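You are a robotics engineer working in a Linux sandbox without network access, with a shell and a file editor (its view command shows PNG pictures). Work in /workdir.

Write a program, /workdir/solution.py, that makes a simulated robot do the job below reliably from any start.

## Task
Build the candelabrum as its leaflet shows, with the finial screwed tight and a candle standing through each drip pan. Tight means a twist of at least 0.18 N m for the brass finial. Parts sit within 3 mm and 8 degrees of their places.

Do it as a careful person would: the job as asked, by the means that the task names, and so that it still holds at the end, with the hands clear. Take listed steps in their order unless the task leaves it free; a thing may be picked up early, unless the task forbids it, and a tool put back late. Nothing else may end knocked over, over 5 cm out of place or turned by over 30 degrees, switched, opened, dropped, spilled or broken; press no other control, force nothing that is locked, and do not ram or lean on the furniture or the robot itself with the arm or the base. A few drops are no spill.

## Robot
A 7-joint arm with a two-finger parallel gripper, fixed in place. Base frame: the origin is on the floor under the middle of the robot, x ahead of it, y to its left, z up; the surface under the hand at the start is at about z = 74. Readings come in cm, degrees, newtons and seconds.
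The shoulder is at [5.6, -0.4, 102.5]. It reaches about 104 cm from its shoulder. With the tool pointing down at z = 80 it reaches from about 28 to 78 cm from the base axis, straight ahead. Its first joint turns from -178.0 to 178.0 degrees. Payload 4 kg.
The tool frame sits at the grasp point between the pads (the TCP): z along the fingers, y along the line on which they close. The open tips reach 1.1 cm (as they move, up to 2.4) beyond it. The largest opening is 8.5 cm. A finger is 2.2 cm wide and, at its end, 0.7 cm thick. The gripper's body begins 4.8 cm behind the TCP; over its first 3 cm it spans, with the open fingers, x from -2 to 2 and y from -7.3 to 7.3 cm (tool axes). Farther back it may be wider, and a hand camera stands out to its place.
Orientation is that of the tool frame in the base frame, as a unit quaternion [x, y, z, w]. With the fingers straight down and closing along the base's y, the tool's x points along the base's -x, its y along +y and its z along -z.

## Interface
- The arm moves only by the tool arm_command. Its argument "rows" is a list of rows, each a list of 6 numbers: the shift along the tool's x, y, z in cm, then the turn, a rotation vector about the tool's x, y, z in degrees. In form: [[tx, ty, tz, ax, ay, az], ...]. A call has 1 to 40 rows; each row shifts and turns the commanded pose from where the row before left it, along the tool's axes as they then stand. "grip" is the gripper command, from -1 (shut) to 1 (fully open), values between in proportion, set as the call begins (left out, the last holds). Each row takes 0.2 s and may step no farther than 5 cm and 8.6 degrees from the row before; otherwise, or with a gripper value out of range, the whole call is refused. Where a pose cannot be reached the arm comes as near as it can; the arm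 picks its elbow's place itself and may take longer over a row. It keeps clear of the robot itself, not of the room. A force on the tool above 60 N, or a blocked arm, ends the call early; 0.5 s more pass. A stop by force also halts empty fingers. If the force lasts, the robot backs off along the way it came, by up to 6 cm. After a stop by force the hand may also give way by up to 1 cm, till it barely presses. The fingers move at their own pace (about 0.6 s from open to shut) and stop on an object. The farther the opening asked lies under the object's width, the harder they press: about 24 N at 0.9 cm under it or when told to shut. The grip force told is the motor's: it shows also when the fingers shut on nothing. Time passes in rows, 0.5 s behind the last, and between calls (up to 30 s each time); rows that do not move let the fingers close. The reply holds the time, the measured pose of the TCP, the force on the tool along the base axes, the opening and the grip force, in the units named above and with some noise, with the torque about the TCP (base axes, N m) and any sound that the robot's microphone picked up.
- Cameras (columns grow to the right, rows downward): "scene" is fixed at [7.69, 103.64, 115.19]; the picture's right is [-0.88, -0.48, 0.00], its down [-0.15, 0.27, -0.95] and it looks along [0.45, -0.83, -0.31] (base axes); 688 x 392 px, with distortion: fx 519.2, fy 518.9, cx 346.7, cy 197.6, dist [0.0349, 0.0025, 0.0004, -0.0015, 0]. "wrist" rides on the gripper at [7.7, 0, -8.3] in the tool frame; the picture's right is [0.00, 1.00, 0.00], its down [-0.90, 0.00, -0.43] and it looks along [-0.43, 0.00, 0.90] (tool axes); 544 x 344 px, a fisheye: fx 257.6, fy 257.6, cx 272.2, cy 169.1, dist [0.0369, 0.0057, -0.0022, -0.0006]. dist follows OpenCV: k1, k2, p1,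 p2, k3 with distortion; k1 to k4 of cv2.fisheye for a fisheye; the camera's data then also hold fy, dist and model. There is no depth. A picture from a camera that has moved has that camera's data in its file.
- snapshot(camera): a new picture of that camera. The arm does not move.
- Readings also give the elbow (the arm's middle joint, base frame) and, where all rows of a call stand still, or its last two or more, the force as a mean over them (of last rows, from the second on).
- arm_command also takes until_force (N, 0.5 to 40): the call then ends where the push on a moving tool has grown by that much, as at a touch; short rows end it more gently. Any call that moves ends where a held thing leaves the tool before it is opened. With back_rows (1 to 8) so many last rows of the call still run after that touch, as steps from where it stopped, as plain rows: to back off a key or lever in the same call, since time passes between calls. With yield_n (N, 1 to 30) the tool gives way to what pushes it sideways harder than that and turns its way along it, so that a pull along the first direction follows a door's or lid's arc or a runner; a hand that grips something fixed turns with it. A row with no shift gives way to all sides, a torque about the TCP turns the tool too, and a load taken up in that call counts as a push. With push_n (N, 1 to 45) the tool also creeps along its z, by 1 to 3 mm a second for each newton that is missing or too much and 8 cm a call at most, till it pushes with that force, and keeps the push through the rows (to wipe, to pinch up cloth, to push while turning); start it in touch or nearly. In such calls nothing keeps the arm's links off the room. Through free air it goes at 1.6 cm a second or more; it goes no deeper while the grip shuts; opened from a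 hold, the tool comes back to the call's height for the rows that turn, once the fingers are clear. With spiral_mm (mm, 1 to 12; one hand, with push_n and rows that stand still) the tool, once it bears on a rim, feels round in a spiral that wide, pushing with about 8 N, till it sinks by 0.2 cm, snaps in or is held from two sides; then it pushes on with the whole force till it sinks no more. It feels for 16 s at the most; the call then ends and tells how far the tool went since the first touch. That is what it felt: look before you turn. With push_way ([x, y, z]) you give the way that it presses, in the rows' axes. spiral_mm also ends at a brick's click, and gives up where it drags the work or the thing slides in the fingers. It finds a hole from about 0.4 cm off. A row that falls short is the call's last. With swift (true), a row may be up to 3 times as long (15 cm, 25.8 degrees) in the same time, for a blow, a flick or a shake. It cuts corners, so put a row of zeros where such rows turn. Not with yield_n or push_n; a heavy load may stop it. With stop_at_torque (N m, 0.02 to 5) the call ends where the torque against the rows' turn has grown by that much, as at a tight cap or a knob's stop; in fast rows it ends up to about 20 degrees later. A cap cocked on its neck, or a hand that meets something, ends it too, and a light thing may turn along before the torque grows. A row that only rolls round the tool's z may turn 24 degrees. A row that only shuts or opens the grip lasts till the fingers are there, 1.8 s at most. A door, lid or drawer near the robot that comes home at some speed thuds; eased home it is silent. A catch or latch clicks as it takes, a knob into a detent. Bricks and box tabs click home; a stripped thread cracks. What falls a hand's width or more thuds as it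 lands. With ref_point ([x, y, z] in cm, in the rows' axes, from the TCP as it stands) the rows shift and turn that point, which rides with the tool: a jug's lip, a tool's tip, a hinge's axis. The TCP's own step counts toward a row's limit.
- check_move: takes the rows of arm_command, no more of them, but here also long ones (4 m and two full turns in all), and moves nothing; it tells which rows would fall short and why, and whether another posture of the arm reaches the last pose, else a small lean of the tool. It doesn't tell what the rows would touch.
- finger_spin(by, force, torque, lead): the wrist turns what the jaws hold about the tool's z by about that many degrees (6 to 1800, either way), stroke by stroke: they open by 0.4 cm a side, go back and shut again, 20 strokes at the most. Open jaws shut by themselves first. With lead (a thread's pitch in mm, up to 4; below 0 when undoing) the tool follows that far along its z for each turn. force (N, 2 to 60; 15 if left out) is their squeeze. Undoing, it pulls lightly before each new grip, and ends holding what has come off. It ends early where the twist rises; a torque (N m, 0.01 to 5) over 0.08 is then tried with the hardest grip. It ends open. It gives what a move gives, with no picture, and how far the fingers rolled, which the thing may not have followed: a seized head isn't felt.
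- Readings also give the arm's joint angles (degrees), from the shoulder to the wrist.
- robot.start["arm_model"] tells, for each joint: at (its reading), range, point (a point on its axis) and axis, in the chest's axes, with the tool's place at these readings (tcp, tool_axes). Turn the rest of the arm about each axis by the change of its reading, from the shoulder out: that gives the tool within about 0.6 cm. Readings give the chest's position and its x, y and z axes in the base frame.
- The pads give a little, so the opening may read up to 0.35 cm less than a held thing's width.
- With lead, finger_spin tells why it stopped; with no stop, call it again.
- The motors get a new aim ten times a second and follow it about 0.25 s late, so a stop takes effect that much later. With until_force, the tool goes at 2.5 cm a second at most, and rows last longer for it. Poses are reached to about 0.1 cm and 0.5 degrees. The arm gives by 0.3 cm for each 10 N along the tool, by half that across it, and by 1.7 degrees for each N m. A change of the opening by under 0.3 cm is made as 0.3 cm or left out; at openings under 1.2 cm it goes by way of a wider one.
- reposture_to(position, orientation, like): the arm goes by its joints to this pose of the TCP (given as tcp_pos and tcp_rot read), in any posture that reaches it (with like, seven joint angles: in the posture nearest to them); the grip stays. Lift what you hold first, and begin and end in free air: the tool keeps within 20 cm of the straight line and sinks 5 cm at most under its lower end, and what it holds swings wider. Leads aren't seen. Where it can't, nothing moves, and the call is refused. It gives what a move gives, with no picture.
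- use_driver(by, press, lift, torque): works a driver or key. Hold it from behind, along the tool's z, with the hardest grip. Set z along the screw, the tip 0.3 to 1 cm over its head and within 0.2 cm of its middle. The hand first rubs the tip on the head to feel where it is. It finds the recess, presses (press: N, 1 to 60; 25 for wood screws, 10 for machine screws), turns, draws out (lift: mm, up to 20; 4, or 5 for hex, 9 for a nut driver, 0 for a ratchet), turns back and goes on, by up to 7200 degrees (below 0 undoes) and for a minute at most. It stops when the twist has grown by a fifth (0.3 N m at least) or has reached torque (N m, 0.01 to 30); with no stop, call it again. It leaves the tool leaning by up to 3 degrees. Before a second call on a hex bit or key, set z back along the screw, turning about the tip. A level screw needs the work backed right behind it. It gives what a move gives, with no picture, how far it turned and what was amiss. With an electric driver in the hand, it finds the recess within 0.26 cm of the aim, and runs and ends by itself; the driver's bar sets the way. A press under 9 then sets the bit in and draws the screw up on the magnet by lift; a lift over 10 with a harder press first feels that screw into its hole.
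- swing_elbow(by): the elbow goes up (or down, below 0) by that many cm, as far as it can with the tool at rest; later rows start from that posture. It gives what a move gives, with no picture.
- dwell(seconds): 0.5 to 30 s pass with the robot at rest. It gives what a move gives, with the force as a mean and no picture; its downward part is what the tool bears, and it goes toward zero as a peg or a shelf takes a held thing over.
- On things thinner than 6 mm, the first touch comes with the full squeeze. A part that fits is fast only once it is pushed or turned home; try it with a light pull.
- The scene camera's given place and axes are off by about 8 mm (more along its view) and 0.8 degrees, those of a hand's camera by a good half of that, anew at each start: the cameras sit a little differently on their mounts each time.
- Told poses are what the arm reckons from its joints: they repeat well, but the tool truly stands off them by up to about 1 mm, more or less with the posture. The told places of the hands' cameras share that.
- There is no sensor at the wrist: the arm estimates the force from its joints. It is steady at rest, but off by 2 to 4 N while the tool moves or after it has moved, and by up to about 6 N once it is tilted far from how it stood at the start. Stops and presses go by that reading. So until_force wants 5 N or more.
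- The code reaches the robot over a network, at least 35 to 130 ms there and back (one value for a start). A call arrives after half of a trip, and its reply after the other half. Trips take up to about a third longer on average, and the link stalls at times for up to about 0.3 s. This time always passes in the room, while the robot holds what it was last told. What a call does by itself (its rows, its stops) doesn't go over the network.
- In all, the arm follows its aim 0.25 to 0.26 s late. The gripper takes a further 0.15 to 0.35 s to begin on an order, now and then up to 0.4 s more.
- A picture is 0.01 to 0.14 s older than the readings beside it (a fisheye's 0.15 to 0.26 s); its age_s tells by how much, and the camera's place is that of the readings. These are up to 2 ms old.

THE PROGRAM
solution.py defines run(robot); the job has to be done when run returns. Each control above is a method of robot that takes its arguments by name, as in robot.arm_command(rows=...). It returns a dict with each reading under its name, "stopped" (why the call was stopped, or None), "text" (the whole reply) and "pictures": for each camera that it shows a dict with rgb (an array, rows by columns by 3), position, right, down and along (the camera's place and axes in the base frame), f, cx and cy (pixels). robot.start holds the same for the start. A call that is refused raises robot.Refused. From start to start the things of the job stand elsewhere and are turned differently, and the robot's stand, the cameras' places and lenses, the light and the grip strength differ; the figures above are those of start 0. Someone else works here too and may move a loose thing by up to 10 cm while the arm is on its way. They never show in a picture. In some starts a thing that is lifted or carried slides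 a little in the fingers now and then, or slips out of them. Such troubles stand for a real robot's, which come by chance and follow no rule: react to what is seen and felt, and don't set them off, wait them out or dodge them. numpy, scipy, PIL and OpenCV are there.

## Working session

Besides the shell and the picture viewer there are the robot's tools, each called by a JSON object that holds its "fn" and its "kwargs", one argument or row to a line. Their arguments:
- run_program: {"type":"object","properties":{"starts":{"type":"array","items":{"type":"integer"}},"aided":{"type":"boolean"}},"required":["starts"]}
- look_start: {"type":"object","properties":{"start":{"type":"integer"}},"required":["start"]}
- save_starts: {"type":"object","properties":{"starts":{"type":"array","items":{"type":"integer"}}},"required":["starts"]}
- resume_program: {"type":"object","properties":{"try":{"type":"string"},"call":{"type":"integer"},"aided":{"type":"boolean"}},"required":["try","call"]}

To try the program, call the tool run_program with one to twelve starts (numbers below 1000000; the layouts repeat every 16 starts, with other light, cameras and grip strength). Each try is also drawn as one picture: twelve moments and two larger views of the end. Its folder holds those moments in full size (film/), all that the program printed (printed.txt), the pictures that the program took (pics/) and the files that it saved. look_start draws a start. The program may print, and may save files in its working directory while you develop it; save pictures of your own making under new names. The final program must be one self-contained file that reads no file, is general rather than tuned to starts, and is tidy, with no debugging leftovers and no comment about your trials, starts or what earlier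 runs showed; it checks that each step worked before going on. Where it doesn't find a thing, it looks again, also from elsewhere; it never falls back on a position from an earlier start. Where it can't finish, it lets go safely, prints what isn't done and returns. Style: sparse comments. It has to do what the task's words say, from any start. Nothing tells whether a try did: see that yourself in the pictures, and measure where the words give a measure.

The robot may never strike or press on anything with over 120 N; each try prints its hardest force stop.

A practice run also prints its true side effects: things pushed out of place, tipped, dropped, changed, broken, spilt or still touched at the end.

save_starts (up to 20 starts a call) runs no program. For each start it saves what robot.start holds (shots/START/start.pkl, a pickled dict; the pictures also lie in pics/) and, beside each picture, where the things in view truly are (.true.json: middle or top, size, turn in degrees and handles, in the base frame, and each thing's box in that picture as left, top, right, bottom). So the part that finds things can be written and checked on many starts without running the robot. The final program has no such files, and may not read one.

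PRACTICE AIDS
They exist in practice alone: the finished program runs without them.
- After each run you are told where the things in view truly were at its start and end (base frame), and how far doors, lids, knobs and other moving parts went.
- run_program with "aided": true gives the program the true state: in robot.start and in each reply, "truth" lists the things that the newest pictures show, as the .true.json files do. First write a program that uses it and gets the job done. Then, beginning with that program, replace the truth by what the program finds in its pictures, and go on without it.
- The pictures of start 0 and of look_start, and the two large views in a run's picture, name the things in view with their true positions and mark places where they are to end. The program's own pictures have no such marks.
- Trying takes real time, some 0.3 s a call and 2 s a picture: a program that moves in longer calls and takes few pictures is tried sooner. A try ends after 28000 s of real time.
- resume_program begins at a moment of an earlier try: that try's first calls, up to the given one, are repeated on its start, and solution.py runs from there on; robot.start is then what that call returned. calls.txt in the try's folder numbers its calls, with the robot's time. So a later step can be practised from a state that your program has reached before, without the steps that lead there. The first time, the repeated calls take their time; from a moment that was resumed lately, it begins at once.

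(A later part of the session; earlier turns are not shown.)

```bash
cd /workdir/src; cat p6_room.py p7_stock.py
```

```text
# ---------------------------------------------------------------- getting about

class Workplace:
    """What is known of the bench and the things on it, and how to get about and look."""

    def __init__(self, robot):
        self.hand = Hand(robot)
        self.arm = self.hand.kinematics
        self.bench = Bench.unknown()
        self.base = Thing(BASE)
        self.view = self.held = self.hold = self.grasped = self.handle = None
        self.things, self.way_out, self.shunned = [], [], []
        scene = robot.start['pictures']['scene']
        eye, along = np.array(scene['position']), np.array(scene['along'])
        self.middle = eye + along * (TABLE + 8 - eye[2]) / min(along[2], -0.1)

    def members(self, *without):
        return [member for thing in self.things for member in thing.group if member not in without]

    def planner(self, without=None, besides=(), notes=None):
        things = [*self.members(without), *besides]
        tops = [apply(thing.pose, thing.kind.hull)[:, 2].max() for thing in things]
        ceiling = max([TABLE + 19.4, *tops]) + 2.5
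        return Planner(self.arm, Space(self.bench, things), ceiling, {} if notes is None else notes, self.shunned)

    @property
    def load(self):
        return [apply(self.hold, self.held.kind.skin[::2])] if self.held else []

    def look(self):
        view = self.view = self.hand.look()
        if self.held:
            self.held.pose = view.tool @ self.hold
            view.load = Thing(self.held.kind, self.held.pose)
        return view

    def go(self, target, pace=2.5, **options):
        stopped = self.hand.move(target, pace, **options)
        if stopped:
            raise Trouble(f'the hand was stopped on its way: {stopped}')

    def route(self, planner, end, lift, stride):
        """Joint angles to pass so that the tool follows an arc over everything, or None if that is not clear."""
        arm, start, opening, load = self.arm, self.hand.joints, self.hand.opening, self.load
        a, b = (arm.tool_at(joints)[:3, 3] - arm.shoulder for joints in (start, end))
        swept = (bearing(b) - bearing(a) + 180) % 360 - 180
        count = int(np.abs(end - start).max() / stride) + 1 + (lift > 0)
        way = [start]
        for t in np.arange(1, count) / count:
            out, up = (1 - t) * np.array([np.hypot(*a[:2]), a[2]]) + t * np.array([np.hypot(*b[:2]), b[2]])
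            place = arm.shoulder + heading(bearing(a) + t * swept) * out + UP * (up + lift)
            joints = start + t * (end - start)
            for _ in range(3):
                joints = arm.bend(joints, place)
                place = place + UP * max(planner.ceiling + lift - lowest(arm.tool_at(joints), opening, load), 0)
            way.append(joints)
        way.append(end)
        return way[1:] if all(planner.clear(*leg, opening, load) for leg in zip(way, way[1:])) else None

    def withdraw(self):
        while self.way_out:
            self.go(self.way_out.pop(0), 1.0)

    def rise(self, planner):
        self.withdraw()
        high = planner.above(self.hand.tool, self.hand.opening, self.load)
        if gap(high, self.hand.tool)[0] > 0.5:
            self.go(high)

    def travel(self, stations):
        """Rises over everything and goes to the first station, in a posture that suits the others too."""
        planner = self.planner()
        self.rise(planner)
        for posture in itertools.islice(planner.postures(stations, self.hand.joints), 4):
            for end in self.arm.refine([posture], stations[0]):
                ways = (self.route(planner, end, *style) for style in ((0, 80), (2, 50), (6, 35), (12, 25), (20, 18)))
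                way = next(filter(None, ways), [])
                try:
                    stopped = next(filter(None, map(self.hand.swing, way)), None)
                except Refusal:
                    continue
                if stopped:
                    raise Trouble(f'the arm was stopped on its way: {stopped}')
                if way:
                    return
        raise Refusal('there is no clear way to a pose')

    def lookout(self, turned, out, height, pitch):
        way = heading(bearing(self.middle - self.arm.shoulder) + turned)
        axes = axes_from(way * np.sin(np.radians(pitch)) - UP * np.cos(np.radians(pitch)), way)
        return pose(self.arm.shoulder * [1, 1, 0] + way * out + UP * (TABLE + height), axes)

    def view_from(self, tools):
        views = []
        for tool in tools:
            try:
                self.travel([tool])
            except Refusal:
                continue
            views.append(self.look())
        return views

    def views_of(self, point, sides=(-70, 0, 70)):
        """Close views of a place from several sides."""
        planner, tools = self.planner(), []
        opening, load = self.hand.opening, self.load
        way = bearing(point - self.arm.shoulder)
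        for side in sides:
            options = []
            for pitch, swing, extra in itertools.product((0, 12, 24, 36, 48, 60), (0, -15, 15, -30, 30), (0, 8)):
                aside = heading(way + side * 0.5 + swing)
                frame = pose(axes=axes_from(aside * np.sin(np.radians(pitch)) - UP * np.cos(np.radians(pitch)), aside)) @ turn(z=-side * 0.5)
                ray = frame[:3, :3] @ CAMERA[:3, :3] @ (0, -0.1, 1)
                rise = planner.ceiling + 0.5 + extra - lowest(frame, opening, load) + apply(frame, CAMERA[:3, 3])[2] - point[2]
                tool = pose(point + ray * rise / ray[2] - apply(frame, CAMERA[:3, 3])) @ frame
                options.append((abs(swing) / 15 + abs(pitch - 12 - abs(side) / 3) / 20 + extra / 5, tool))
            costs = self.arm.postures([tool for _, tool in options])[1].min(1) + [cost for cost, _ in options]
            ranked = (options[k][1] for k in np.argsort(costs) if np.isfinite(costs[k]))
            tools += itertools.islice((tool for tool in ranked if planner.space.hand(tool, opening) > 2.5), 1)
        return self.view_from(sorted(tools, key=lambda tool: gap(tool, tools[0])[1],
                                     reverse=bool(tools) and gap(tools[-1], self.hand.tool)[1] < gap(tools[0], self.hand.tool)[1]))

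    def sweep(self, offset=0):
        inner = [self.lookout(turned + offset, 40, 32, 15) for turned in (-52, -26, 0, 26, 52)]
        outer = [self.lookout(turned + offset, 62, 33, 35) for turned in (42, 21, 0, -21, -42)]
        order = 1 if np.cross(self.middle - self.arm.shoulder, self.hand.tool[:3, 3] - self.arm.shoulder)[2] < 0 else -1
        return self.view_from(inner[::order] + outer[::order])


# ---------------------------------------------------------------- keeping track of the parts

KIT = {BASE: 1, RACK: 1, STEM: 1, CROWN: 1, CANDLE: 4, HUB: 1, PAN: 4, ARM: 4, FINIAL: 1}
GOOD, POOR = 0.5, 0.33


class Stock(Workplace):
    """Knows where every part is, and notices when one is no longer there."""

    disorders, backdrop = (TIDY,), np.zeros((0, 3))

    def lacking(self, kind):
        if kind is BASE:
            return int(self.base.quality < POOR)
        return KIT[kind] - sum(thing.kind is kind for thing in [*self.members(), self.held] if thing)

    def complete(self):
        return not any(self.lacking(kind) for kind in KIT)

    def others(self, thing):
        return [other for other in self.things if other is not thing]

    def forget(self, thing):
        thing.quality = 0.0
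        if thing is not self.base:
            self.things = self.others(thing)

    def check(self, views):
        """Forgets the things that do not show where they were, and returns those places."""
        leads = []
        for thing in list(self.things):
            near = [view for view in views if view.shows(thing) and np.linalg.norm(view.eye - thing.centre) < 45]
            twin = thing.copy(thing.pose)
            refit(twin, sorted(near, key=lambda view: np.linalg.norm(view.eye - thing.centre))[:4], self.others(thing), 0.3, (3, 2))
            if not any(len(edges.local) > 0.5 * edges.whole for edges in twin.matches):
                continue
            if twin.quality < POOR:
                self.forget(thing)
                leads.append(thing.centre)
            elif twin.quality > GOOD and (len(near) > 2 or np.linalg.norm(twin.centre - thing.centre) > 0.3):
                thing.put(twin.pose)
        return leads

    def watch(self):
        view = self.look()
        leads = self.check([view])
        if leads:
            raise Trouble('something is no longer where it was', leads)
        return view

    def plausible(self, thing):
        """Whether a match rests on the table or on a known thing, and not amid what stood there from the first."""
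        own = skin_of([thing])
        support = min(abs(thing.bottom - TABLE), cKDTree(skin_of(self.members())).query(own)[0].min())
        amid = np.linalg.norm((self.backdrop - thing.centre)[:, :2], axis=1).min(initial=9) < 1
        return support < 0.8 and thing.bottom > TABLE - 0.8 and not amid

    def discover(self, kind, views, middle, reach, disorders):
        """Adds what the views show of the lacking parts of a kind; returns the places of doubtful matches."""
        like = self.base if kind is BASE else Thing(kind)
        while self.lacking(kind):
            found = [thing for disorder in disorders
                     for thing in find(like, views, self.others(like), self.bench, middle, reach, self.lacking(kind), disorder)
                     if self.plausible(thing)]
            found.sort(key=lambda thing: -thing.quality)
            if not found or found[0].quality < GOOD:
                return [thing.centre for thing in found[:self.lacking(kind)] if thing.quality > 0.2]
            if kind is BASE:
                self.base.put(found[0].pose)
                self.base.quality = found[0].quality
                self.things = [self.base, *self.others(self.base)]
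            for thing in found:
                if self.lacking(kind) and thing.quality >= GOOD and (kind is RACK or not overlaps(thing, self.things)):
                    self.things.append(thing)
        return []

    def review(self, views, middle, reach):
        """Brings what is known up to date with the views; returns the places that want a closer look."""
        before = self.check(views)
        known = [thing for thing in self.things if thing.quality]
        leads = [place for kind in KIT for place in self.discover(kind, views, middle, reach, (TIDY,) if kind in FIXTURES else self.disorders)]
        if FALLEN in self.disorders:
            leads += [place for kind in KIT if kind not in FIXTURES for place in self.discover(kind, views, middle, reach, (PERCHED,))]
        self.bench.survey_clutter([thing for thing in self.things if thing not in known])
        return before + leads

    def survey(self, offset):
        views = self.sweep(offset)
        if self.hand.wood is None:
            self.hand.wood = np.median([view.wood for view in views], axis=0)
        for view in views:
            view.wood = self.hand.wood
        self.bench = Bench(views, self.middle)
        self.bench.survey_clutter(self.things)
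        if not self.things:
            views = views + self.meet_base(views)
            self.bench.survey_clutter(self.things)
        return self.review(views, self.middle, 75)

    def meet_base(self, views):
        """Finds the base and, by close views of it, the camera's true place."""
        for guess in find(self.base, views, [], self.bench, self.middle, 50)[:2]:
            close = self.views_of(guess.centre + 4 * UP)
            for base in find(self.base, close, [], self.bench, guess.centre, 16)[:1]:
                calibrate(self.hand.lens, base, close, [])
                seen = [view for view in views if refit(base.copy(base.pose), [view], [], 0.3, (3, 2)) > POOR]
                if calibrate(self.hand.lens, base, close + seen, []) > 0.62:
                    self.base, self.things, base.quality = base, [base], quality(base)
                    return close
        self.hand.lens.error = np.eye(4)
        raise Trouble('the marble base was not found')

    def take_stock(self, leads=(), sweeps=2):
        """Looks till every part is accounted for: first at the given places, then all over the bench."""
        leads = list(leads)
        for sweep in range(sweeps + 1):
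            visited = []
            while leads and len(visited) < 6 and not self.complete():
                place = leads.pop(0)
                if all(np.linalg.norm((place - other)[:2]) > 6 for other in visited):
                    visited.append(place)
                    leads += self.review(self.views_of(place), place, 30)
            if self.complete() or sweep == sweeps:
                break
            leads = self.survey(13 * sweep)
        if self.complete() and FALLEN not in self.disorders:
            self.backdrop = self.bench.cells[ndimage.binary_erosion(self.bench.heights > 0, iterations=3)]
        self.disorders = (TIDY, FALLEN)

    def free_spots(self, planner, near, count=3):
        """Bare places on the table within easy reach."""
        cells = self.bench.cells[::2, ::2].reshape(-1, 3)
        out = np.linalg.norm((cells - self.arm.shoulder)[:, :2], axis=1)
        cells = cells[(out > 36) & (out < 68) & self.bench.inside(cells, 8)]
        room = cKDTree(planner.space.points[:, :2]).query(cells[:, :2])[0]
        room = np.minimum(room, np.linalg.norm((cells - self.base.centre)[:, :2], axis=1) - 14)
        merit = np.minimum(room, 13) - np.linalg.norm(cells - near, axis=1) / 12 - 2 * ~self.bench.inside(cells, 14)
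        merit -= np.abs(np.linalg.norm((cells - self.arm.shoulder)[:, :2], axis=1) - 55) / 8
        spots = []
        for k in np.argsort(-merit):
            if len(spots) < count and room[k] > 4 and all(np.linalg.norm(cells[k] - spot) > 10 for spot in spots):
                spots.append(cells[k])
        return spots
```

```bash
cd /workdir/src; cat p4_arm.py p2_parts.py; cat hooks.py x4.py t18.py
```

```text
# ---------------------------------------------------------------- the arm

class Kinematics:
    def __init__(self, start):
        model = start['arm_model']
        chest = pose(start['chest position'], np.array(start['chest axes']).T)
        self.limits = np.array(model['range'], float)
        self.points = apply(chest, model['point'])
        self.axes = unit(np.array(model['axis']) @ chest[:3, :3].T)
        self.tool = chest @ pose(model['tcp'], Rotation.from_matrix(np.array(model['tool_axes']).T).as_matrix())
        points, axes, tool = self.forward(-np.array([model['at']]))
        self.points, self.axes, self.tool = points[0], axes[0], tool[0]
        self.shoulder = np.array([*self.points[0, :2], self.points[1, 2]])
        self.upper, self.fore = np.diff(self.points[[1, 3, 5], 2])
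        self.hand = self.tool[2, 3] - self.points[5, 2]

    def forward(self, joints):
        """Joint places, joint axes and tool poses for rows of joint angles."""
        chain = np.tile(np.eye(4), (len(joints), 1, 1))
        points, axes = [], []
        for point, axis, angles in zip(self.points, self.axes, np.transpose(joints)):
            points.append(chain[:, :3, :3] @ point + chain[:, :3, 3])
            axes.append(chain[:, :3, :3] @ axis)
            link = np.tile(np.eye(4), (len(joints), 1, 1))
            link[:, :3, :3] = Rotation.from_rotvec(np.outer(angles, axis), degrees=True).as_matrix()
            link[:, :3, 3] = point - link[:, :3, :3] @ point
            chain = chain @ link
        return np.stack(points, 1), np.stack(axes, 1), chain @ self.tool

    def refine(self, joints, target, rounds=8):
        """The joint angles nearest to the given ones that reach the target; unreachable rows are dropped."""
        joints = np.array(joints, float)
        for _ in range(rounds + 1):
            points, axes, tools = self.forward(joints)
            miss = np.c_[target[:3, 3] - tools[:, :3, 3],
                         30 * Rotation.from_matrix(target[:3, :3] @ tools[:, :3, :3].transpose(0, 2, 1)).as_rotvec()]
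            reached = np.linalg.norm(miss, axis=1) < 0.03
            if reached.all():
                break
            jacobian = np.concatenate([np.cross(axes, tools[:, None, :3, 3] - points), 30 * axes], axis=2)
            gram = jacobian.transpose(0, 2, 1) @ jacobian + 0.3 * np.eye(6)
            joints += np.clip(np.degrees(jacobian @ np.linalg.solve(gram, miss[..., None]))[..., 0], -15, 15)
        return joints[reached]

    def bend(self, joints, place):
        """Moves the shoulder and the elbow so that the tool comes near a place; the wrist stays as it is."""
        joints, free = np.array(joints, float), [0, 1, 3]
        for _ in range(12):
            points, axes, tool = (values[0] for values in self.forward([joints]))
            jacobian = np.cross(axes, tool[:3, 3] - points)[free]
            step = jacobian @ np.linalg.solve(jacobian.T @ jacobian + 30 * np.eye(3), place - tool[:3, 3])
            joints[free] = np.clip(joints[free] + np.clip(np.degrees(step), -10, 10), *(self.limits[free] + [12, -8]).T)
        return joints

    def tool_at(self, joints):
        return self.forward([joints])[2][0]

    def margin(self, joints):
        return np.minimum(joints - self.limits[:, 0], self.limits[:, 1] - joints)

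    def postures(self, targets):
        """For each target a range of postures with the elbow up, and how awkward each is: infinite if out of reach."""
        targets = np.asarray(targets).reshape(-1, 1, 4, 4)
        line = targets[..., :3, 3] - self.hand * targets[..., :3, 2] - self.shoulder
        span = np.linalg.norm(line, axis=-1, keepdims=True)
        stretch = span[..., 0] / (self.upper + self.fore)
        swivel = np.radians([0.0, -15, 15, -30, 30, -48, 48, -66, 66])
        side = unit(np.cross(line, UP))
        ahead = (span ** 2 + self.upper ** 2 - self.fore ** 2) / (2 * span)
        out = np.cross(side, unit(line)) * np.cos(swivel)[:, None] + side * np.sin(swivel)[:, None]
        elbow = ahead * unit(line) + np.sqrt(np.maximum(self.upper ** 2 - ahead ** 2, 1e-6)) * out
        angles, links = [], Rotation.identity()
        for way in (unit(elbow), unit(line - elbow)):
            way = links.inv().apply(way.reshape(-1, 3))
            angles.append(np.c_[np.arctan2(way[:, 1], way[:, 0]), np.arccos(np.clip(way[:, 2], -1, 1))])
            links = links * Rotation.from_euler('ZY', angles[-1])
        inner = np.hstack(angles).reshape(len(targets), -1, 4)
        inner = np.where(np.abs(inner[..., 2:3]) > np.pi / 2, inner * [1, -1, 1, 1] + [np.pi, 0, np.pi, 0], inner)
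        rest = links.inv().as_matrix().reshape(len(targets), -1, 3, 3) @ targets[..., :3, :3] @ self.tool[:3, :3].T
        wrist = np.stack([np.arctan2(rest[..., 1, 2], rest[..., 0, 2]), np.arccos(np.clip(rest[..., 2, 2], -1, 1)),
                          np.arctan2(rest[..., 2, 1], -rest[..., 2, 0])], -1)
        joints = np.concatenate([np.dstack([inner, wrist]), np.dstack([inner, wrist * [1, -1, 1] + [np.pi, 0, np.pi]])], 1)
        joints = (np.degrees(joints) * np.sign(self.axes.sum(1)) + 180) % 360 - 180
        margin = self.margin(joints)
        cost = np.tile(swivel / 0.8, 2) ** 2 + 2 * (ramp(margin, 25, 0) ** 2).sum(-1) + 1.5 * ramp(stretch, 0.95, 0.995)
        cost += ramp(np.abs(joints[..., 5]), 18, 0) + (joints[..., 2] / 70) ** 2 + (joints[..., 4] / 140) ** 2
        return joints, np.where((margin.min(-1) > 4) & (stretch > 0.42) & (stretch < 0.993), cost, np.inf)

    def through(self, *stations):
        """Like postures, for runs of nearby targets that one posture has to pass; the joints are those at the first."""
        joints, cost = self.postures(stations[0])
        for targets in stations[1:]:
            further, more = self.postures(targets)
            cost = np.where(np.abs(further - joints).max(-1) < 70, np.maximum(cost, more), np.inf)
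        return joints, cost


class Hand:
    """The robot's controls, in terms of tool poses."""

    def __init__(self, robot):
        self.robot, self.reading = robot, robot.start
        self.kinematics = Kinematics(robot.start)
        self.lens = Lens(robot.start['pictures']['wrist'])
        self.wood = None

    def do(self, control, **arguments):
        try:
            self.reading = getattr(self.robot, control)(**arguments)
        except self.robot.Refused as refusal:
            raise Refusal(f'{control} was refused: {refusal}') from None
        return self.reading['stopped']

    @property
    def tool(self):
        return pose(self.reading['tcp_pos'], Rotation.from_quat(self.reading['tcp_rot']).as_matrix())

    @property
    def joints(self):
        return np.array(self.reading['joint angles'], float)

    @property
    def opening(self):
        return float(np.clip(self.reading['opening'], 0, 8.5))

    @property
    def force(self):
        return np.array(self.reading['force'], float)

    def move(self, target, pace=2.0, **options):
        """Goes straight to the target by so many cm a row; tells why it stopped short, if it did."""
        start = self.tool
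        distance, angle = gap(start, target)
        count = int(max(distance / pace, angle / min(6.0, 5 * pace))) + 1
        return self.follow([blend(start, target, (k + 1) / count) for k in range(count)], **options)

    def follow(self, stations, **options):
        steps = [inverse(a) @ b for a, b in zip([self.tool, *stations], stations)]
        rows = [[*step[:3, 3].tolist(), *rotation_between(np.eye(4), step).tolist()] for step in steps]
        for k in range(0, len(rows), 40):
            stopped = self.do('arm_command', rows=rows[k:k + 40], **options)
            if stopped:
                return stopped
        return None

    def press(self, stations, force=7, **options):
        """Passes the stations while bearing down lightly."""
        return self.follow(stations, push_n=force, push_way=(-self.tool[2, :3]).tolist(), **options)

    def swing(self, joints, splits=3):
        """Goes straight by the joints; a way that the robot declines is taken in halves."""
        tool = self.kinematics.tool_at(joints)
        try:
            return self.do('reposture_to', position=tool[:3, 3].tolist(), like=joints.tolist(),
                           orientation=Rotation.from_matrix(tool[:3, :3]).as_quat().tolist())
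        except Refusal:
            if not splits:
                raise
        return self.swing((self.joints + joints) / 2, splits - 1) or self.swing(joints, splits - 1)

    def grip(self, opening):
        for _ in range(3):
            before = self.opening
            self.do('arm_command', rows=[[0] * 6] * 2, grip=float(np.clip(opening / 4.25 - 1, -1, 1)))
            if abs(self.opening - opening) < 0.25 or self.reading['grasp_force'] > 10 and abs(self.opening - before) < 0.05:
                break

    def look(self):
        self.do('dwell', seconds=0.5)
        return View(self.robot.snapshot(camera='wrist')['pictures']['wrist'], self.lens, self.opening, self.wood)


# ---------------------------------------------------------------- the parts

TABLE = 74.0
CUP, SOCKET, PEG = 8.2, 1.95, 2.33


def spread(points, count):
    """So many of the points, each as far as can be from those before it."""
    chosen, distance = [], np.linalg.norm(points - points.mean(0), axis=1)
    for _ in range(count):
        chosen.append(points[np.argmax(distance)])
        distance = np.minimum(distance if len(chosen) > 1 else np.inf, np.linalg.norm(points - chosen[-1], axis=1))
    return np.array(chosen)


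class Kind:
    """A sort of part, modelled upright. Fold is its symmetry about its axis, 0 for round; rests are the tilts it can lie at."""

    def __init__(self, name, material, shape, anchor, fold=0, painted=None):
        self.name, self.material, self.shape, self.fold = name, material, shape, fold
        self.anchor, self.sheen = np.array(anchor, float), material.replace('brass', 'gleaming brass')
        self.skin = shape.skin(0.45 if shape.radius < 8 else 0.7)
        self.probes = spread(self.skin if painted is None else self.skin[painted(self.skin)], 64)
        self.landmarks = spread(self.skin, 24)
        self.hull = shape.vertices[ConvexHull(shape.vertices).vertices]
        volumes = np.linalg.det(shape.corners)
        self.balance = volumes @ shape.corners.sum(1) / 4 / volumes.sum()
        tilts = np.arange(-1, 182)
        ups = np.c_[-np.sin(np.radians(tilts)), np.zeros(len(tilts)), np.cos(np.radians(tilts))]
        height = ((self.balance - self.hull) @ ups.T).max(0)
        self.rests = tilts[1:-1][(height == ndimage.minimum_filter1d(height, 9))[1:-1]]


def arm_shape():
    bends = [(0.4, 0.66), (1.3, 1.0), (2.3, 0.7), (3.3, -0.07), (4.3, -0.98), (5.3, -1.44), (6.3, -1.49), (7.25, -1.11),
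             (7.97, -0.28), (8.15, 0.7)]
    path = CubicSpline(np.linspace(0, 1, 10), [(x, 0, z) for x, z in bends])
    return Shape([lathe([(0.26, -PEG), (0.4, 0.25 - PEG), (0.4, 0.01)], 4),
                  block((-0.55, -0.55, 0), (0.55, 0.55, 1.4)),
                  pipe(path(np.linspace(0, 1, 22)), 0.435),
                  lathe([(0.75, 0.55), (1.44, 1.16), (1.44, 3.8), (1.21, 3.8), (1.21, 1.6)], at=shift(CUP))], crease=60)


def bead_shape(profile, bore, crease=30):
    return Shape([lathe(profile)], [(circle(0, 0, profile[-1][1], bore), UP), (circle(0, 0, 0, bore), -UP)], crease)


FLANGE_AND_ROD = [lathe([(4.17, 2.78), (4.17, 3.1), (2.63, 3.23), (1.85, 4.3)], 40),
                  lathe([(0.41, 4.3), (0.41, 17.2), (0.24, 17.83)], 4),
                  lathe([(0.3, 17.83), (0.3, 19.29), (0.19, 19.4)], 12)]
COLUMN = Kind('column', 'brass', Shape(FLANGE_AND_ROD), (0, 0, 4.0), 4)
BASE = Kind('marble base', 'marble', Shape([block((-6.25, -6.25, 0), (6.25, 6.25, 2.78)), *FLANGE_AND_ROD], crease=60),
            (0, 0, 2.0), 4, lambda p: np.hypot(p[:, 0], p[:, 1]) > 5.5)
STEM = Kind('stem', 'blue', bead_shape(
    [(1.75, 0), (1.7, 0.1), (1.2, 1.13), (2.46, 3.4), (2.46, 4.95), (1.56, 6.13), (1.37, 6.6)], 0.6), (0, 0, 3.9))
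HUB = Kind('hub', 'brass', Shape(
    [lathe([(2.9, 0), (2.9, 3.2)], 48)],
    [(square(*heading(a)[:2] * SOCKET, 3.2, 0.42), UP) for a in (0, 90, 180, 270)]
    + [(square(0, 0, 3.2, 0.42), UP), (square(0, 0, 0, 0.42), -UP)]), (0, 0, 1.6), 4)
ARM = Kind('arm', 'brass', arm_shape(), (CUP, 0, 2.3), 1)
CROWN = Kind('crown', 'blue', bead_shape([(1.15, 0), (1.15, 1.75), (2.56, 2.2), (2.56, 3.05), (1.0, 4)], 0.58), (0, 0, 2.6))
FINIAL = Kind('finial', 'brass', Shape(
    [lathe([(0.9, 0), (0.9, 0.42), (0.72, 0.6), (1.05, 0.95), (1.31, 1.3), (1.4, 1.7), (1.4, 2.45), (1.09, 3.3), (0.45, 4.05), (0.03, 4.4)], 24)],
    [(circle(0, 0, 0, 0.3, 12), -UP)], 80), (0, 0, 2.1))
PAN = Kind('drip pan', 'glass', Shape(
    [lathe([(1.8, 0), (1.8, 0.8), (2.77, 1.25), (2.77, 2.1), (2.62, 2.1), (2.62, 1.4), (1.15, 1.0), (1.15, 0.7), (1.6, 0.7), (1.6, 0)],
           closed=True)], crease=95), (0, 0, 1.2))
CANDLE = Kind('candle', 'wax', Shape(
    [lathe([(0.87, 0), (1.03, 0.2), (1.03, 9.7), (0.8, 10.47), (0.14, 10.6)], 24)], crease=80), (0, 0, 6.0))
RACK = Kind('rack', 'teak', Shape(
    [block((-2.55, -11.5, 0), (18.45, 11.5, 0.75)), block((-1.92, -11, 0.75), (1.92, 11, 3.3)),
     block((15.27, -11, 0.75), (17.65, 11, 3.95))], [(square(16.47, y, 3.95, 0.42), UP) for y in (-9, -3, 3, 9)]), (8, 0, 1.0), 1)
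RACK.skin = RACK.skin[cKDTree(np.c_[[0] * 4, [-9, -3, 3, 9]]).query(RACK.skin[:, :2])[0] > 1.55]
RACK.skin = RACK.skin[cKDTree(np.c_[[16.47] * 4, [-9, -3, 3, 9]]).query(RACK.skin[:, :2])[0] > 1.05]
FIXTURES = (BASE, RACK)
ARM_SIDES = [pose(axes=axes_from((0.09, side, 0.085), (1, 0, 0)).T) for side in (1, -1)]


def settled(kind, place):
    """The attitude that a part takes on a level top when let go in the given one."""
    if kind is ARM:
        side = ARM_SIDES[int(place[2, 1] < 0)]
        return turn(z=bearing(place[:3, 0]) - bearing(side[:3, 0])) @ side
    rest = kind.rests[np.argmin(np.abs(kind.rests - angle_between(place[:3, 2], UP)))]
    if rest in (0, 180):
        return pose(axes=axes_from(UP * np.sign(place[2, 2]), place[:3, 0] + 1e-6))
    return turn(z=bearing(place[:3, 2])) @ turn(y=rest)


class Thing:
    """One part in the room. Leeway tells how far its pose may be wrong: three shifts and three turns."""

    def __init__(self, kind, place=np.eye(4)):
        self.kind, self.shape, self.pose = kind, kind.shape, place
        self.riders = []
        self.matches, self.quality = [], 0.0
        self.allow()

    def allow(self, leeway=(1, 1, 1, 10, 10, 10), axes=np.eye(3), about=None):
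        self.leeway, self.leeway_axes = np.array(leeway, float), axes
        self.hinge = self.kind.anchor if about is None else apply(inverse(self.pose), about)
        return self

    @property
    def pivot(self):
        return apply(self.pose, self.hinge)

    @property
    def centre(self):
        return apply(self.pose, self.kind.anchor)

    @property
    def tilt(self):
        return angle_between(self.pose[:3, 2], UP)

    @property
    def bottom(self):
        return apply(self.pose, self.kind.hull)[:, 2].min()

    @property
    def group(self):
        return [self, *self.riders]

    def put(self, place):
        move = place @ inverse(self.pose)
        for rider in self.riders:
            rider.pose = move @ rider.pose
        self.pose = place

    def copy(self, place):
        twin = Thing(self.kind, self.pose)
        twin.riders = [Thing(rider.kind, rider.pose) for rider in self.riders]
        twin.put(place)
        return twin


# ---------------------------------------------------------------- the hand's bulk

def tip_reach(opening):
    return np.sqrt(5.71 ** 2 - (opening / 2 - 0.49) ** 2) - 3.2


def finger_boxes(opening):
    """Corners of the boxes that hold the finger on the tool's +y side."""
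    side, tip = opening / 2, tip_reach(opening)
    return [((-1.12, side, tip - 1.3), (1.12, side + 0.8, tip)),
            ((-1.12, side, tip - 3.9), (1.12, side + 1.45, tip - 1.3)),
            ((-2.05, side - 0.1, tip - 6.0), (2.05, side + 3.2, tip - 3.7)),
            ((-2.05, 0.0, -7.8), (2.05, max(side + 3.2, 6.2), -4.7)),
            ((-2.05, max(side - 2.2, min(side, 0.95)), -4.7), (2.05, side + 3.2, max(tip - 5.3, -4.6)))]


@functools.lru_cache(64)
def finger_screen(opening):
    return Shape([block(low, high, turn(z=a)) for low, high in finger_boxes(opening) for a in (0, 180)])


# ================================================================ DEV HOOKS
import pickle, time, copyreg, traceback, sys
np.set_printoptions(precision=2, suppress=True, linewidth=200)
KINDS = {k.name: k for k in (BASE, STEM, HUB, ARM, CROWN, FINIAL, PAN, CANDLE, RACK)}
DEV = dict(calls=0, views=[], log=None, robot=None, nview=0)
def log(*a):
    if DEV['log'] is None: DEV['log'] = open('log.txt', 'w', buffering=1)
    print('[%d|%.0f]' % (DEV['calls'], time.process_time()), *a, file=DEV['log'])
class _P(pickle.Pickler):
    def persistent_id(self, o):
        if isinstance(o, Kind): return ('kind', o.name)
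        if isinstance(o, Shape):
            for k in KINDS.values():
                if k.shape is o: return ('shape', k.name)
        if isinstance(o, Spy): return ('robot', '')
        if isinstance(o, Handle): return ('handle', next((k.name, h.index(o)) for k, h in HANDLES.items() if o in h))
        if isinstance(o, Edges): return ('none', '')
        if isinstance(o, View) and self.light: return ('view', o.path) if hasattr(o, 'path') else ('none', '')
        if type(o).__name__ in CLASSES and isinstance(o, type): return None
        if isinstance(o, type) and o.__name__ in CLASSES: return ('class', o.__name__)
CLASSES = ('Job', 'Workplace', 'Hand', 'Thing', 'Lens', 'View', 'Bench', 'Kinematics', 'Goal', 'Plan', 'Stock', 'Foresight', 'Handling')
class _U(pickle.Unpickler):
    def persistent_load(self, p):
        return {'kind': lambda: KINDS[p[1]], 'shape': lambda: KINDS[p[1]].shape, 'robot': lambda: DEV['robot'], 'none': lambda: None, 'view': lambda: undump(p[1])[0], 'handle': lambda: HANDLES[KINDS[p[1][0]]][p[1][1]], 'class': lambda: globals()[p[1]]}[p[0]]()
def dump(o, name, light=True):
    with open(name, 'wb') as f:
        p = _P(f); p.light = light; p.dump(o)
def undump(name):
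    o = _U(open(name, 'rb')).load()
    if isinstance(o, tuple) and type(o[0]).__name__ == 'Job': o[0].__dict__.setdefault('shunned', [])
    if type(o).__name__ == 'Job': o.__dict__.setdefault('shunned', [])
    return o
def _lens_state(self):
    return {k: v for k, v in self.__dict__.items() if k not in ('rays', 'masks')}
def _lens_set(self, s):
    self.__init__(dict(f=s['focal'][0], fy=s['focal'][1], cx=s['centre'][0], cy=s['centre'][1], dist=s['dist'], model='fisheye' if s['fisheye'] else '', rgb=np.zeros(tuple(s['size'][::-1]) + (1,), np.uint8)))
    self.error = s['error']
Lens.__getstate__, Lens.__setstate__ = _lens_state, _lens_set
View.__getstate__ = lambda self: {**self.__dict__, 'maps': {}}
Hand.__getstate__ = lambda self: {**self.__dict__, 'reading': {k: v for k, v in self.reading.items() if k != 'pictures'}}
class Spy:
    def __init__(self, robot):
        self.r, self.start, self.Refused = robot, robot.start, robot.Refused
    def __getattr__(self, name):
        def call(**a):
            try: r = getattr(self.r, name)(**a)
            except self.Refused as e:
                log('REFUSED', name, e); raise
            DEV['calls'] += 1
            if name == 'snapshot':
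                DEV['truth'] = r.get('truth'); return r
            b = {k: (len(v) if k == 'rows' else v) for k, v in a.items() if k not in ('position', 'orientation', 'like')}
            if name != 'dwell' or a['seconds'] > 0.5:
                log('   ', name[:6], b, 't%.0f' % r['time'], np.array(r['tcp_pos']), 'F', np.array(r['force']), 'M', np.array(r['wrist_torque']), 'o', r['opening'], 'g', r['grasp_force'], r['stopped'] or '',
                    '|'.join(l for l in r['text'].split('\n') if l.split(':')[0] not in ('time', 'tcp_pos', 'tcp_rot', 'force', 'wrist_torque', 'opening', 'grasp_force', 'joint angles', 'elbow', 'chest position', 'chest axes') and not l.startswith('joints allow'))[:400],
                    np.round(r['joint angles']) if name == 'reposture_to' else '')
            return r
        return call
def wrap(cls, name, show=None):
    f = getattr(cls, name)
    def g(self, *a, **k):
        if show is None: log('>', name, *[getattr(getattr(x, 'kind', None), 'name', '') for x in a])
        r = f(self, *a, **k)
        if show: show(self, r, *a, **k)
        return r
    setattr(cls, name, g)
def lean_of(T): return angle_between(T[:3, 2], -UP) * np.sign(T[2, 0] + 1e-6)
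def describe(p):
    if p is None: return 'None'
    T = p.thing.pose @ inverse(p.hold)
    return ('SPARE ' if p.handle.spare else '') + '%s at %s tilt %.0f cost %.1f (pick lean %.0f roll %.0f, o%.1f, b%d) -> %s' % (p.thing.kind.name, p.thing.centre, p.thing.tilt, p.cost, lean_of(T), np.degrees(np.arcsin(T[2, 1])), p.opening - p.handle.width, p.back, 'GOAL' if p.goal.host else 'park %s tilt %.0f' % (p.goal.place[:3, 3], angle_between(p.goal.place[:3, 2], UP)))
def flush_view(job):
    if DEV.get('view') is not None:
        v = DEV['view']
        dump((v, [(m.kind, m.pose) for m in job.members()] + ([(job.held.kind, v.load.pose)] if job.held and v.load else []), DEV.get('truth')), 'view_%03d.pkl' % DEV['nview'], light=False)
def _look(job, v):
    DEV['nview'] += 1; DEV['view'] = v; v.path = os.path.abspath('view_%03d.pkl' % DEV['nview']); log('  look', DEV['nview']); flush_view(job)
wrap(Workplace, 'look', _look)
def _refit(job, q, thing, *a, **k):
    log('  refit', thing.kind.name, 'q %.2f' % q, thing.pose[:3, 3], 'yaw %.1f tilt %.1f' % (bearing(thing.pose[:3, 0]), thing.tilt)); flush_view(job)
def _refit_held(job, q, view):
    log('  held q %.2f' % q, 'grip pt', apply(job.hold, job.handle.centre), 'axis', job.hold[:3, 2], 'x', job.hold[:3, 0], 'world', job.held.pose[:3, 3], 'tilt %.1f' % job.held.tilt); flush_view(job)
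if 'DEVRUN' in globals():
    wrap(Job, 'plan', lambda job, p, *a: log('PLAN', describe(p)))
    wrap(Job, 'refit', _refit)
    wrap(Job, 'refit_held', _refit_held)
def checkpoint(job, *extra):
    log('CHECKPOINT', DEV['calls']); dump((job, extra), 'state_%d.pkl' % DEV['calls'])
def resume(robot, path):
    job, extra = undump(path); job.hand.reading = robot.start
    for v in job.bench.views: v.lens, v.wood = job.hand.lens, job.hand.wood
    DEV['calls'] = int(path.split('_')[-1][:-4])
    return job, extra
def list_things(job):
    for t in job.things: log('  thing', t.kind.name, t.centre, 'tilt %.0f' % t.tilt, 'q %.2f' % getattr(t, 'quality', 0))
    log('  lens', job.hand.lens.error[:3, 3], rotation_between(np.eye(4), job.hand.lens.error))

# ---- dev run
def tr(thing):
    best = None
    for t in DEV.get('truth') or []:
        d = np.array(t.get('centre', [0, 0, 0])) - apply(thing.pose, thing.shape.middle + [0, 0, 0.2 * (thing.kind is CANDLE)])
        if thing.kind.name.split()[-1] in t['name'] and (best is None or np.linalg.norm(d) < np.linalg.norm(best)): best = d; tt = t.get('tilt')
    return '' if best is None else 'true %s %s' % (tt, best)
def _after(cls, name, f):
    g0 = getattr(cls, name)
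    def g(self, *a, **k):
        r = g0(self, *a, **k); f(self, r, *a, **k); return r
    setattr(cls, name, g)
def _before(cls, name, f):
    g0 = getattr(cls, name)
    def g(self, *a, **k):
        f(self, *a, **k); return g0(self, *a, **k)
    setattr(cls, name, g)
_after(Job, 'choose', lambda job, p, *a: log('PLAN', describe(p)))
_after(Job, 'make_room', lambda job, p, *a: log('PLAN CLEAR', describe(p)))
_before(Job, 'drag', lambda job, t, tool, back, way: log('DRAG', t.kind.name, t.centre, tool[:3, 3], 'lean %.0f' % lean_of(tool), way))
_after(Job, 'astray', lambda job, r, goal, views: log('ASTRAY', goal.kind.name, 'lacking', job.lacking(goal.kind)))
_rh = Job.refit_held
def _rh2(job, view):
    g = job.grasped; q = _rh(job, view); c = job.handle.centre
    log('  held q %.2f' % q, 'SLID' if np.linalg.norm(apply(job.hold, c) - apply(g, c)) > 0.2 or gap(g, job.hold)[1] > 3 else '', 'd', apply(job.hold, c) - apply(g, c), rotation_between(g, job.hold), 'tilt %.1f' % job.held.tilt, tr(job.held)); flush_view(job)
    return q
Job.refit_held = _rh2
_before(Job, 'advance', lambda job, goals: checkpoint(job))
_before(Job, 'put', lambda job, goal, near: (log('PUT', goal.kind.name, goal.place[:3, 3], 'lean %.0f' % lean_of(near @ inverse(job.hold))), checkpoint(job)))
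_after(Job, 'lower', lambda job, r, goal: log('LOWERED h %.2f' % job.height_over(goal)))
_after(Job, 'urge', lambda job, r, goal, means: log('COAXED', means.__name__, 'h %.2f' % job.height_over(goal)))
_after(Job, 'sight', lambda job, r, goal: (log('  sight base', job.base.pose[:3, 3], 'yaw %.1f' % bearing(job.base.pose[:3, 0]), 'q %.2f' % quality(job.base), 'goal', goal.place[:3, 3]), flush_view(job)))
_quality = quality
def quality(thing):
    q = _quality(thing); DEV.setdefault('qs', []).append((q, thing.pose[:3, 3].copy(), thing.tilt)); del DEV['qs'][:-2]
    return q
_after(Job, 'seen_at', lambda job, r, goal, views: log('  seen', goal.kind.name, r and '%.2f' % r, *['(q %.2f off %s tilt %.1f)' % (q, p - goal.place[:3, 3], t) for q, p, t in DEV['qs']]))
_after(Job, 'seated', lambda job, r, goal, views: (log('SEATED' if r else 'NOT SEATED', goal.kind.name), flush_view(job)))
_after(Job, 'take_stock', lambda job, r, *a, **k: (log('STOCK lacking', [k.name for k in KIT if job.lacking(k)]), flush_view(job)))
_before(Job, 'survey', lambda job, o: log('SURVEY', o))
_after(Job, 'check', lambda job, r, views: r and log('  GONE', r))
_after(Job, 'pick', lambda job, r, p: log('PICKED moved', inverse(job.hold)[:3, 3] - inverse(p.hold)[:3, 3], 'open %.2f' % job.hand.opening))
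def _recover(job, trouble, n):
    log('TROUBLE', trouble, trouble.leads)
    DEV['troubles'] = DEV.get('troubles', 0) + 1
    if DEV['troubles'] > MAX_TROUBLES: raise SystemExit
_before(Job, 'recover', _recover)
START = int(os.getcwd().split('start')[-1]) if 'start' in os.getcwd() else -1
if START in globals().get('INJECT', ()):
    _aim = Job.aim; rng = np.random.default_rng(START); ERR = {}
    def aim(job, goal, height, near):
        T = _aim(job, goal, height, near); n = len(job.base.riders)
        if not goal.host or DEV.get('troubles', 0) > DEV.setdefault(('t', n), DEV.get('troubles', 0)): return T
        if n not in ERR:
            way = heading(rng.uniform(0, 360))
            ERR[n] = (way * 0.3, 0 * UP) if goal.kind is not ARM and goal.kind is not HUB or n % 2 == START // 2 % 2 else (0 * UP, way * 3.5 if goal.kind is ARM else 9 * UP)
            log('INJECT', ERR[n])
        return pose(ERR[n][0]) @ spun(T, ERR[n][1], apply(T @ job.hold, (0, 0, -PEG * (goal.kind is ARM))))
    Job.aim = aim
def _torque(job, r, goal):
    hand = job.hand; out = []
    if not job.tight: return
    for a in (-8, 4, 4): hand.follow([hand.tool @ turn(z=a)])
    hand.do('dwell', seconds=0.6); m0 = hand.reading['wrist_torque'][2]
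    hand.grip(0)
    for k in range(8):
        hand.do('arm_command', rows=[[0, 0, 0, 0, 0, 0.5]]); hand.do('dwell', seconds=0.6); out.append(hand.reading['wrist_torque'][2] - m0)
        if abs(out[-1]) > 0.3: break
    hand.grip(4.2); log('TORQUES', np.array(out))
if globals().get('MEASURE'): _after(Job, 'screw', _torque)
def run(robot):
    DEV['robot'] = spy = Spy(robot)
    try:
        if RESUME:
            job, _ = resume(spy, RESUME)
            job.view = job.hand.look()
            job.recover = lambda t, g: job.__dict__.pop('recover')
        else:
            job = Job(spy)
        job.build()
        log('DONE')
    except (Exception, SystemExit):
        log(traceback.format_exc())
    print('riders', len(job.base.riders), 'troubles', DEV.get('troubles', 0) - 1, 'cpu %.0f' % time.process_time(), 'rss', __import__('resource').getrusage(0).ru_maxrss // 1024)
# offline play from a state: python t18.py state.pkl [nmoves]
import sys,time
exec(compile(open('/workdir/src/lib.py').read()+open('/workdir/src/hooks.py').read(),'lib','exec'))
def play(job,n=8):
    for k in range(n):
        goals=job.open_goals()
        if not goals: break
        t0=time.process_time()
        if job.held:
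            goal,near=job.destination([]); print('dest',goal.place[:3,3],'%.0fs'%(time.process_time()-t0)); job.held.pose=near; job.things.append(job.held); job.held=None; continue
        try: p=job.choose(goals)
        except Trouble as e: print('TROUBLE',e,'%.0fs'%(time.process_time()-t0)); break
        if p is None:
            for t in job.things:
                if t.kind is goals[0].kind:
                    m=job.dragging(t); print('DRAG',t.centre,m and (m[1][:3,3],lean_of(m[1]),m[2:]),'%.0fs'%(time.process_time()-t0))
                    if m: t.put(pose(m[3])@t.pose); break
            else: break
            continue
        print(describe(p),'%.0fs'%(time.process_time()-t0),flush=True)
        if p.goal.host:
            job.things.remove(p.thing); job.base.riders.append(Thing(p.goal.kind,p.goal.place)); job.tight|=p.goal.screwed
        else: p.thing.put(p.goal.place); loosen(p.thing)
if __name__=='__main__':
    job,_=undump(sys.argv[1])
    if len(sys.argv)>3:
        for t in job.things: print(t.kind.name,t.centre,round(t.tilt),'q %.2f'%t.quality)
    play(job,int(sys.argv[2]))
```

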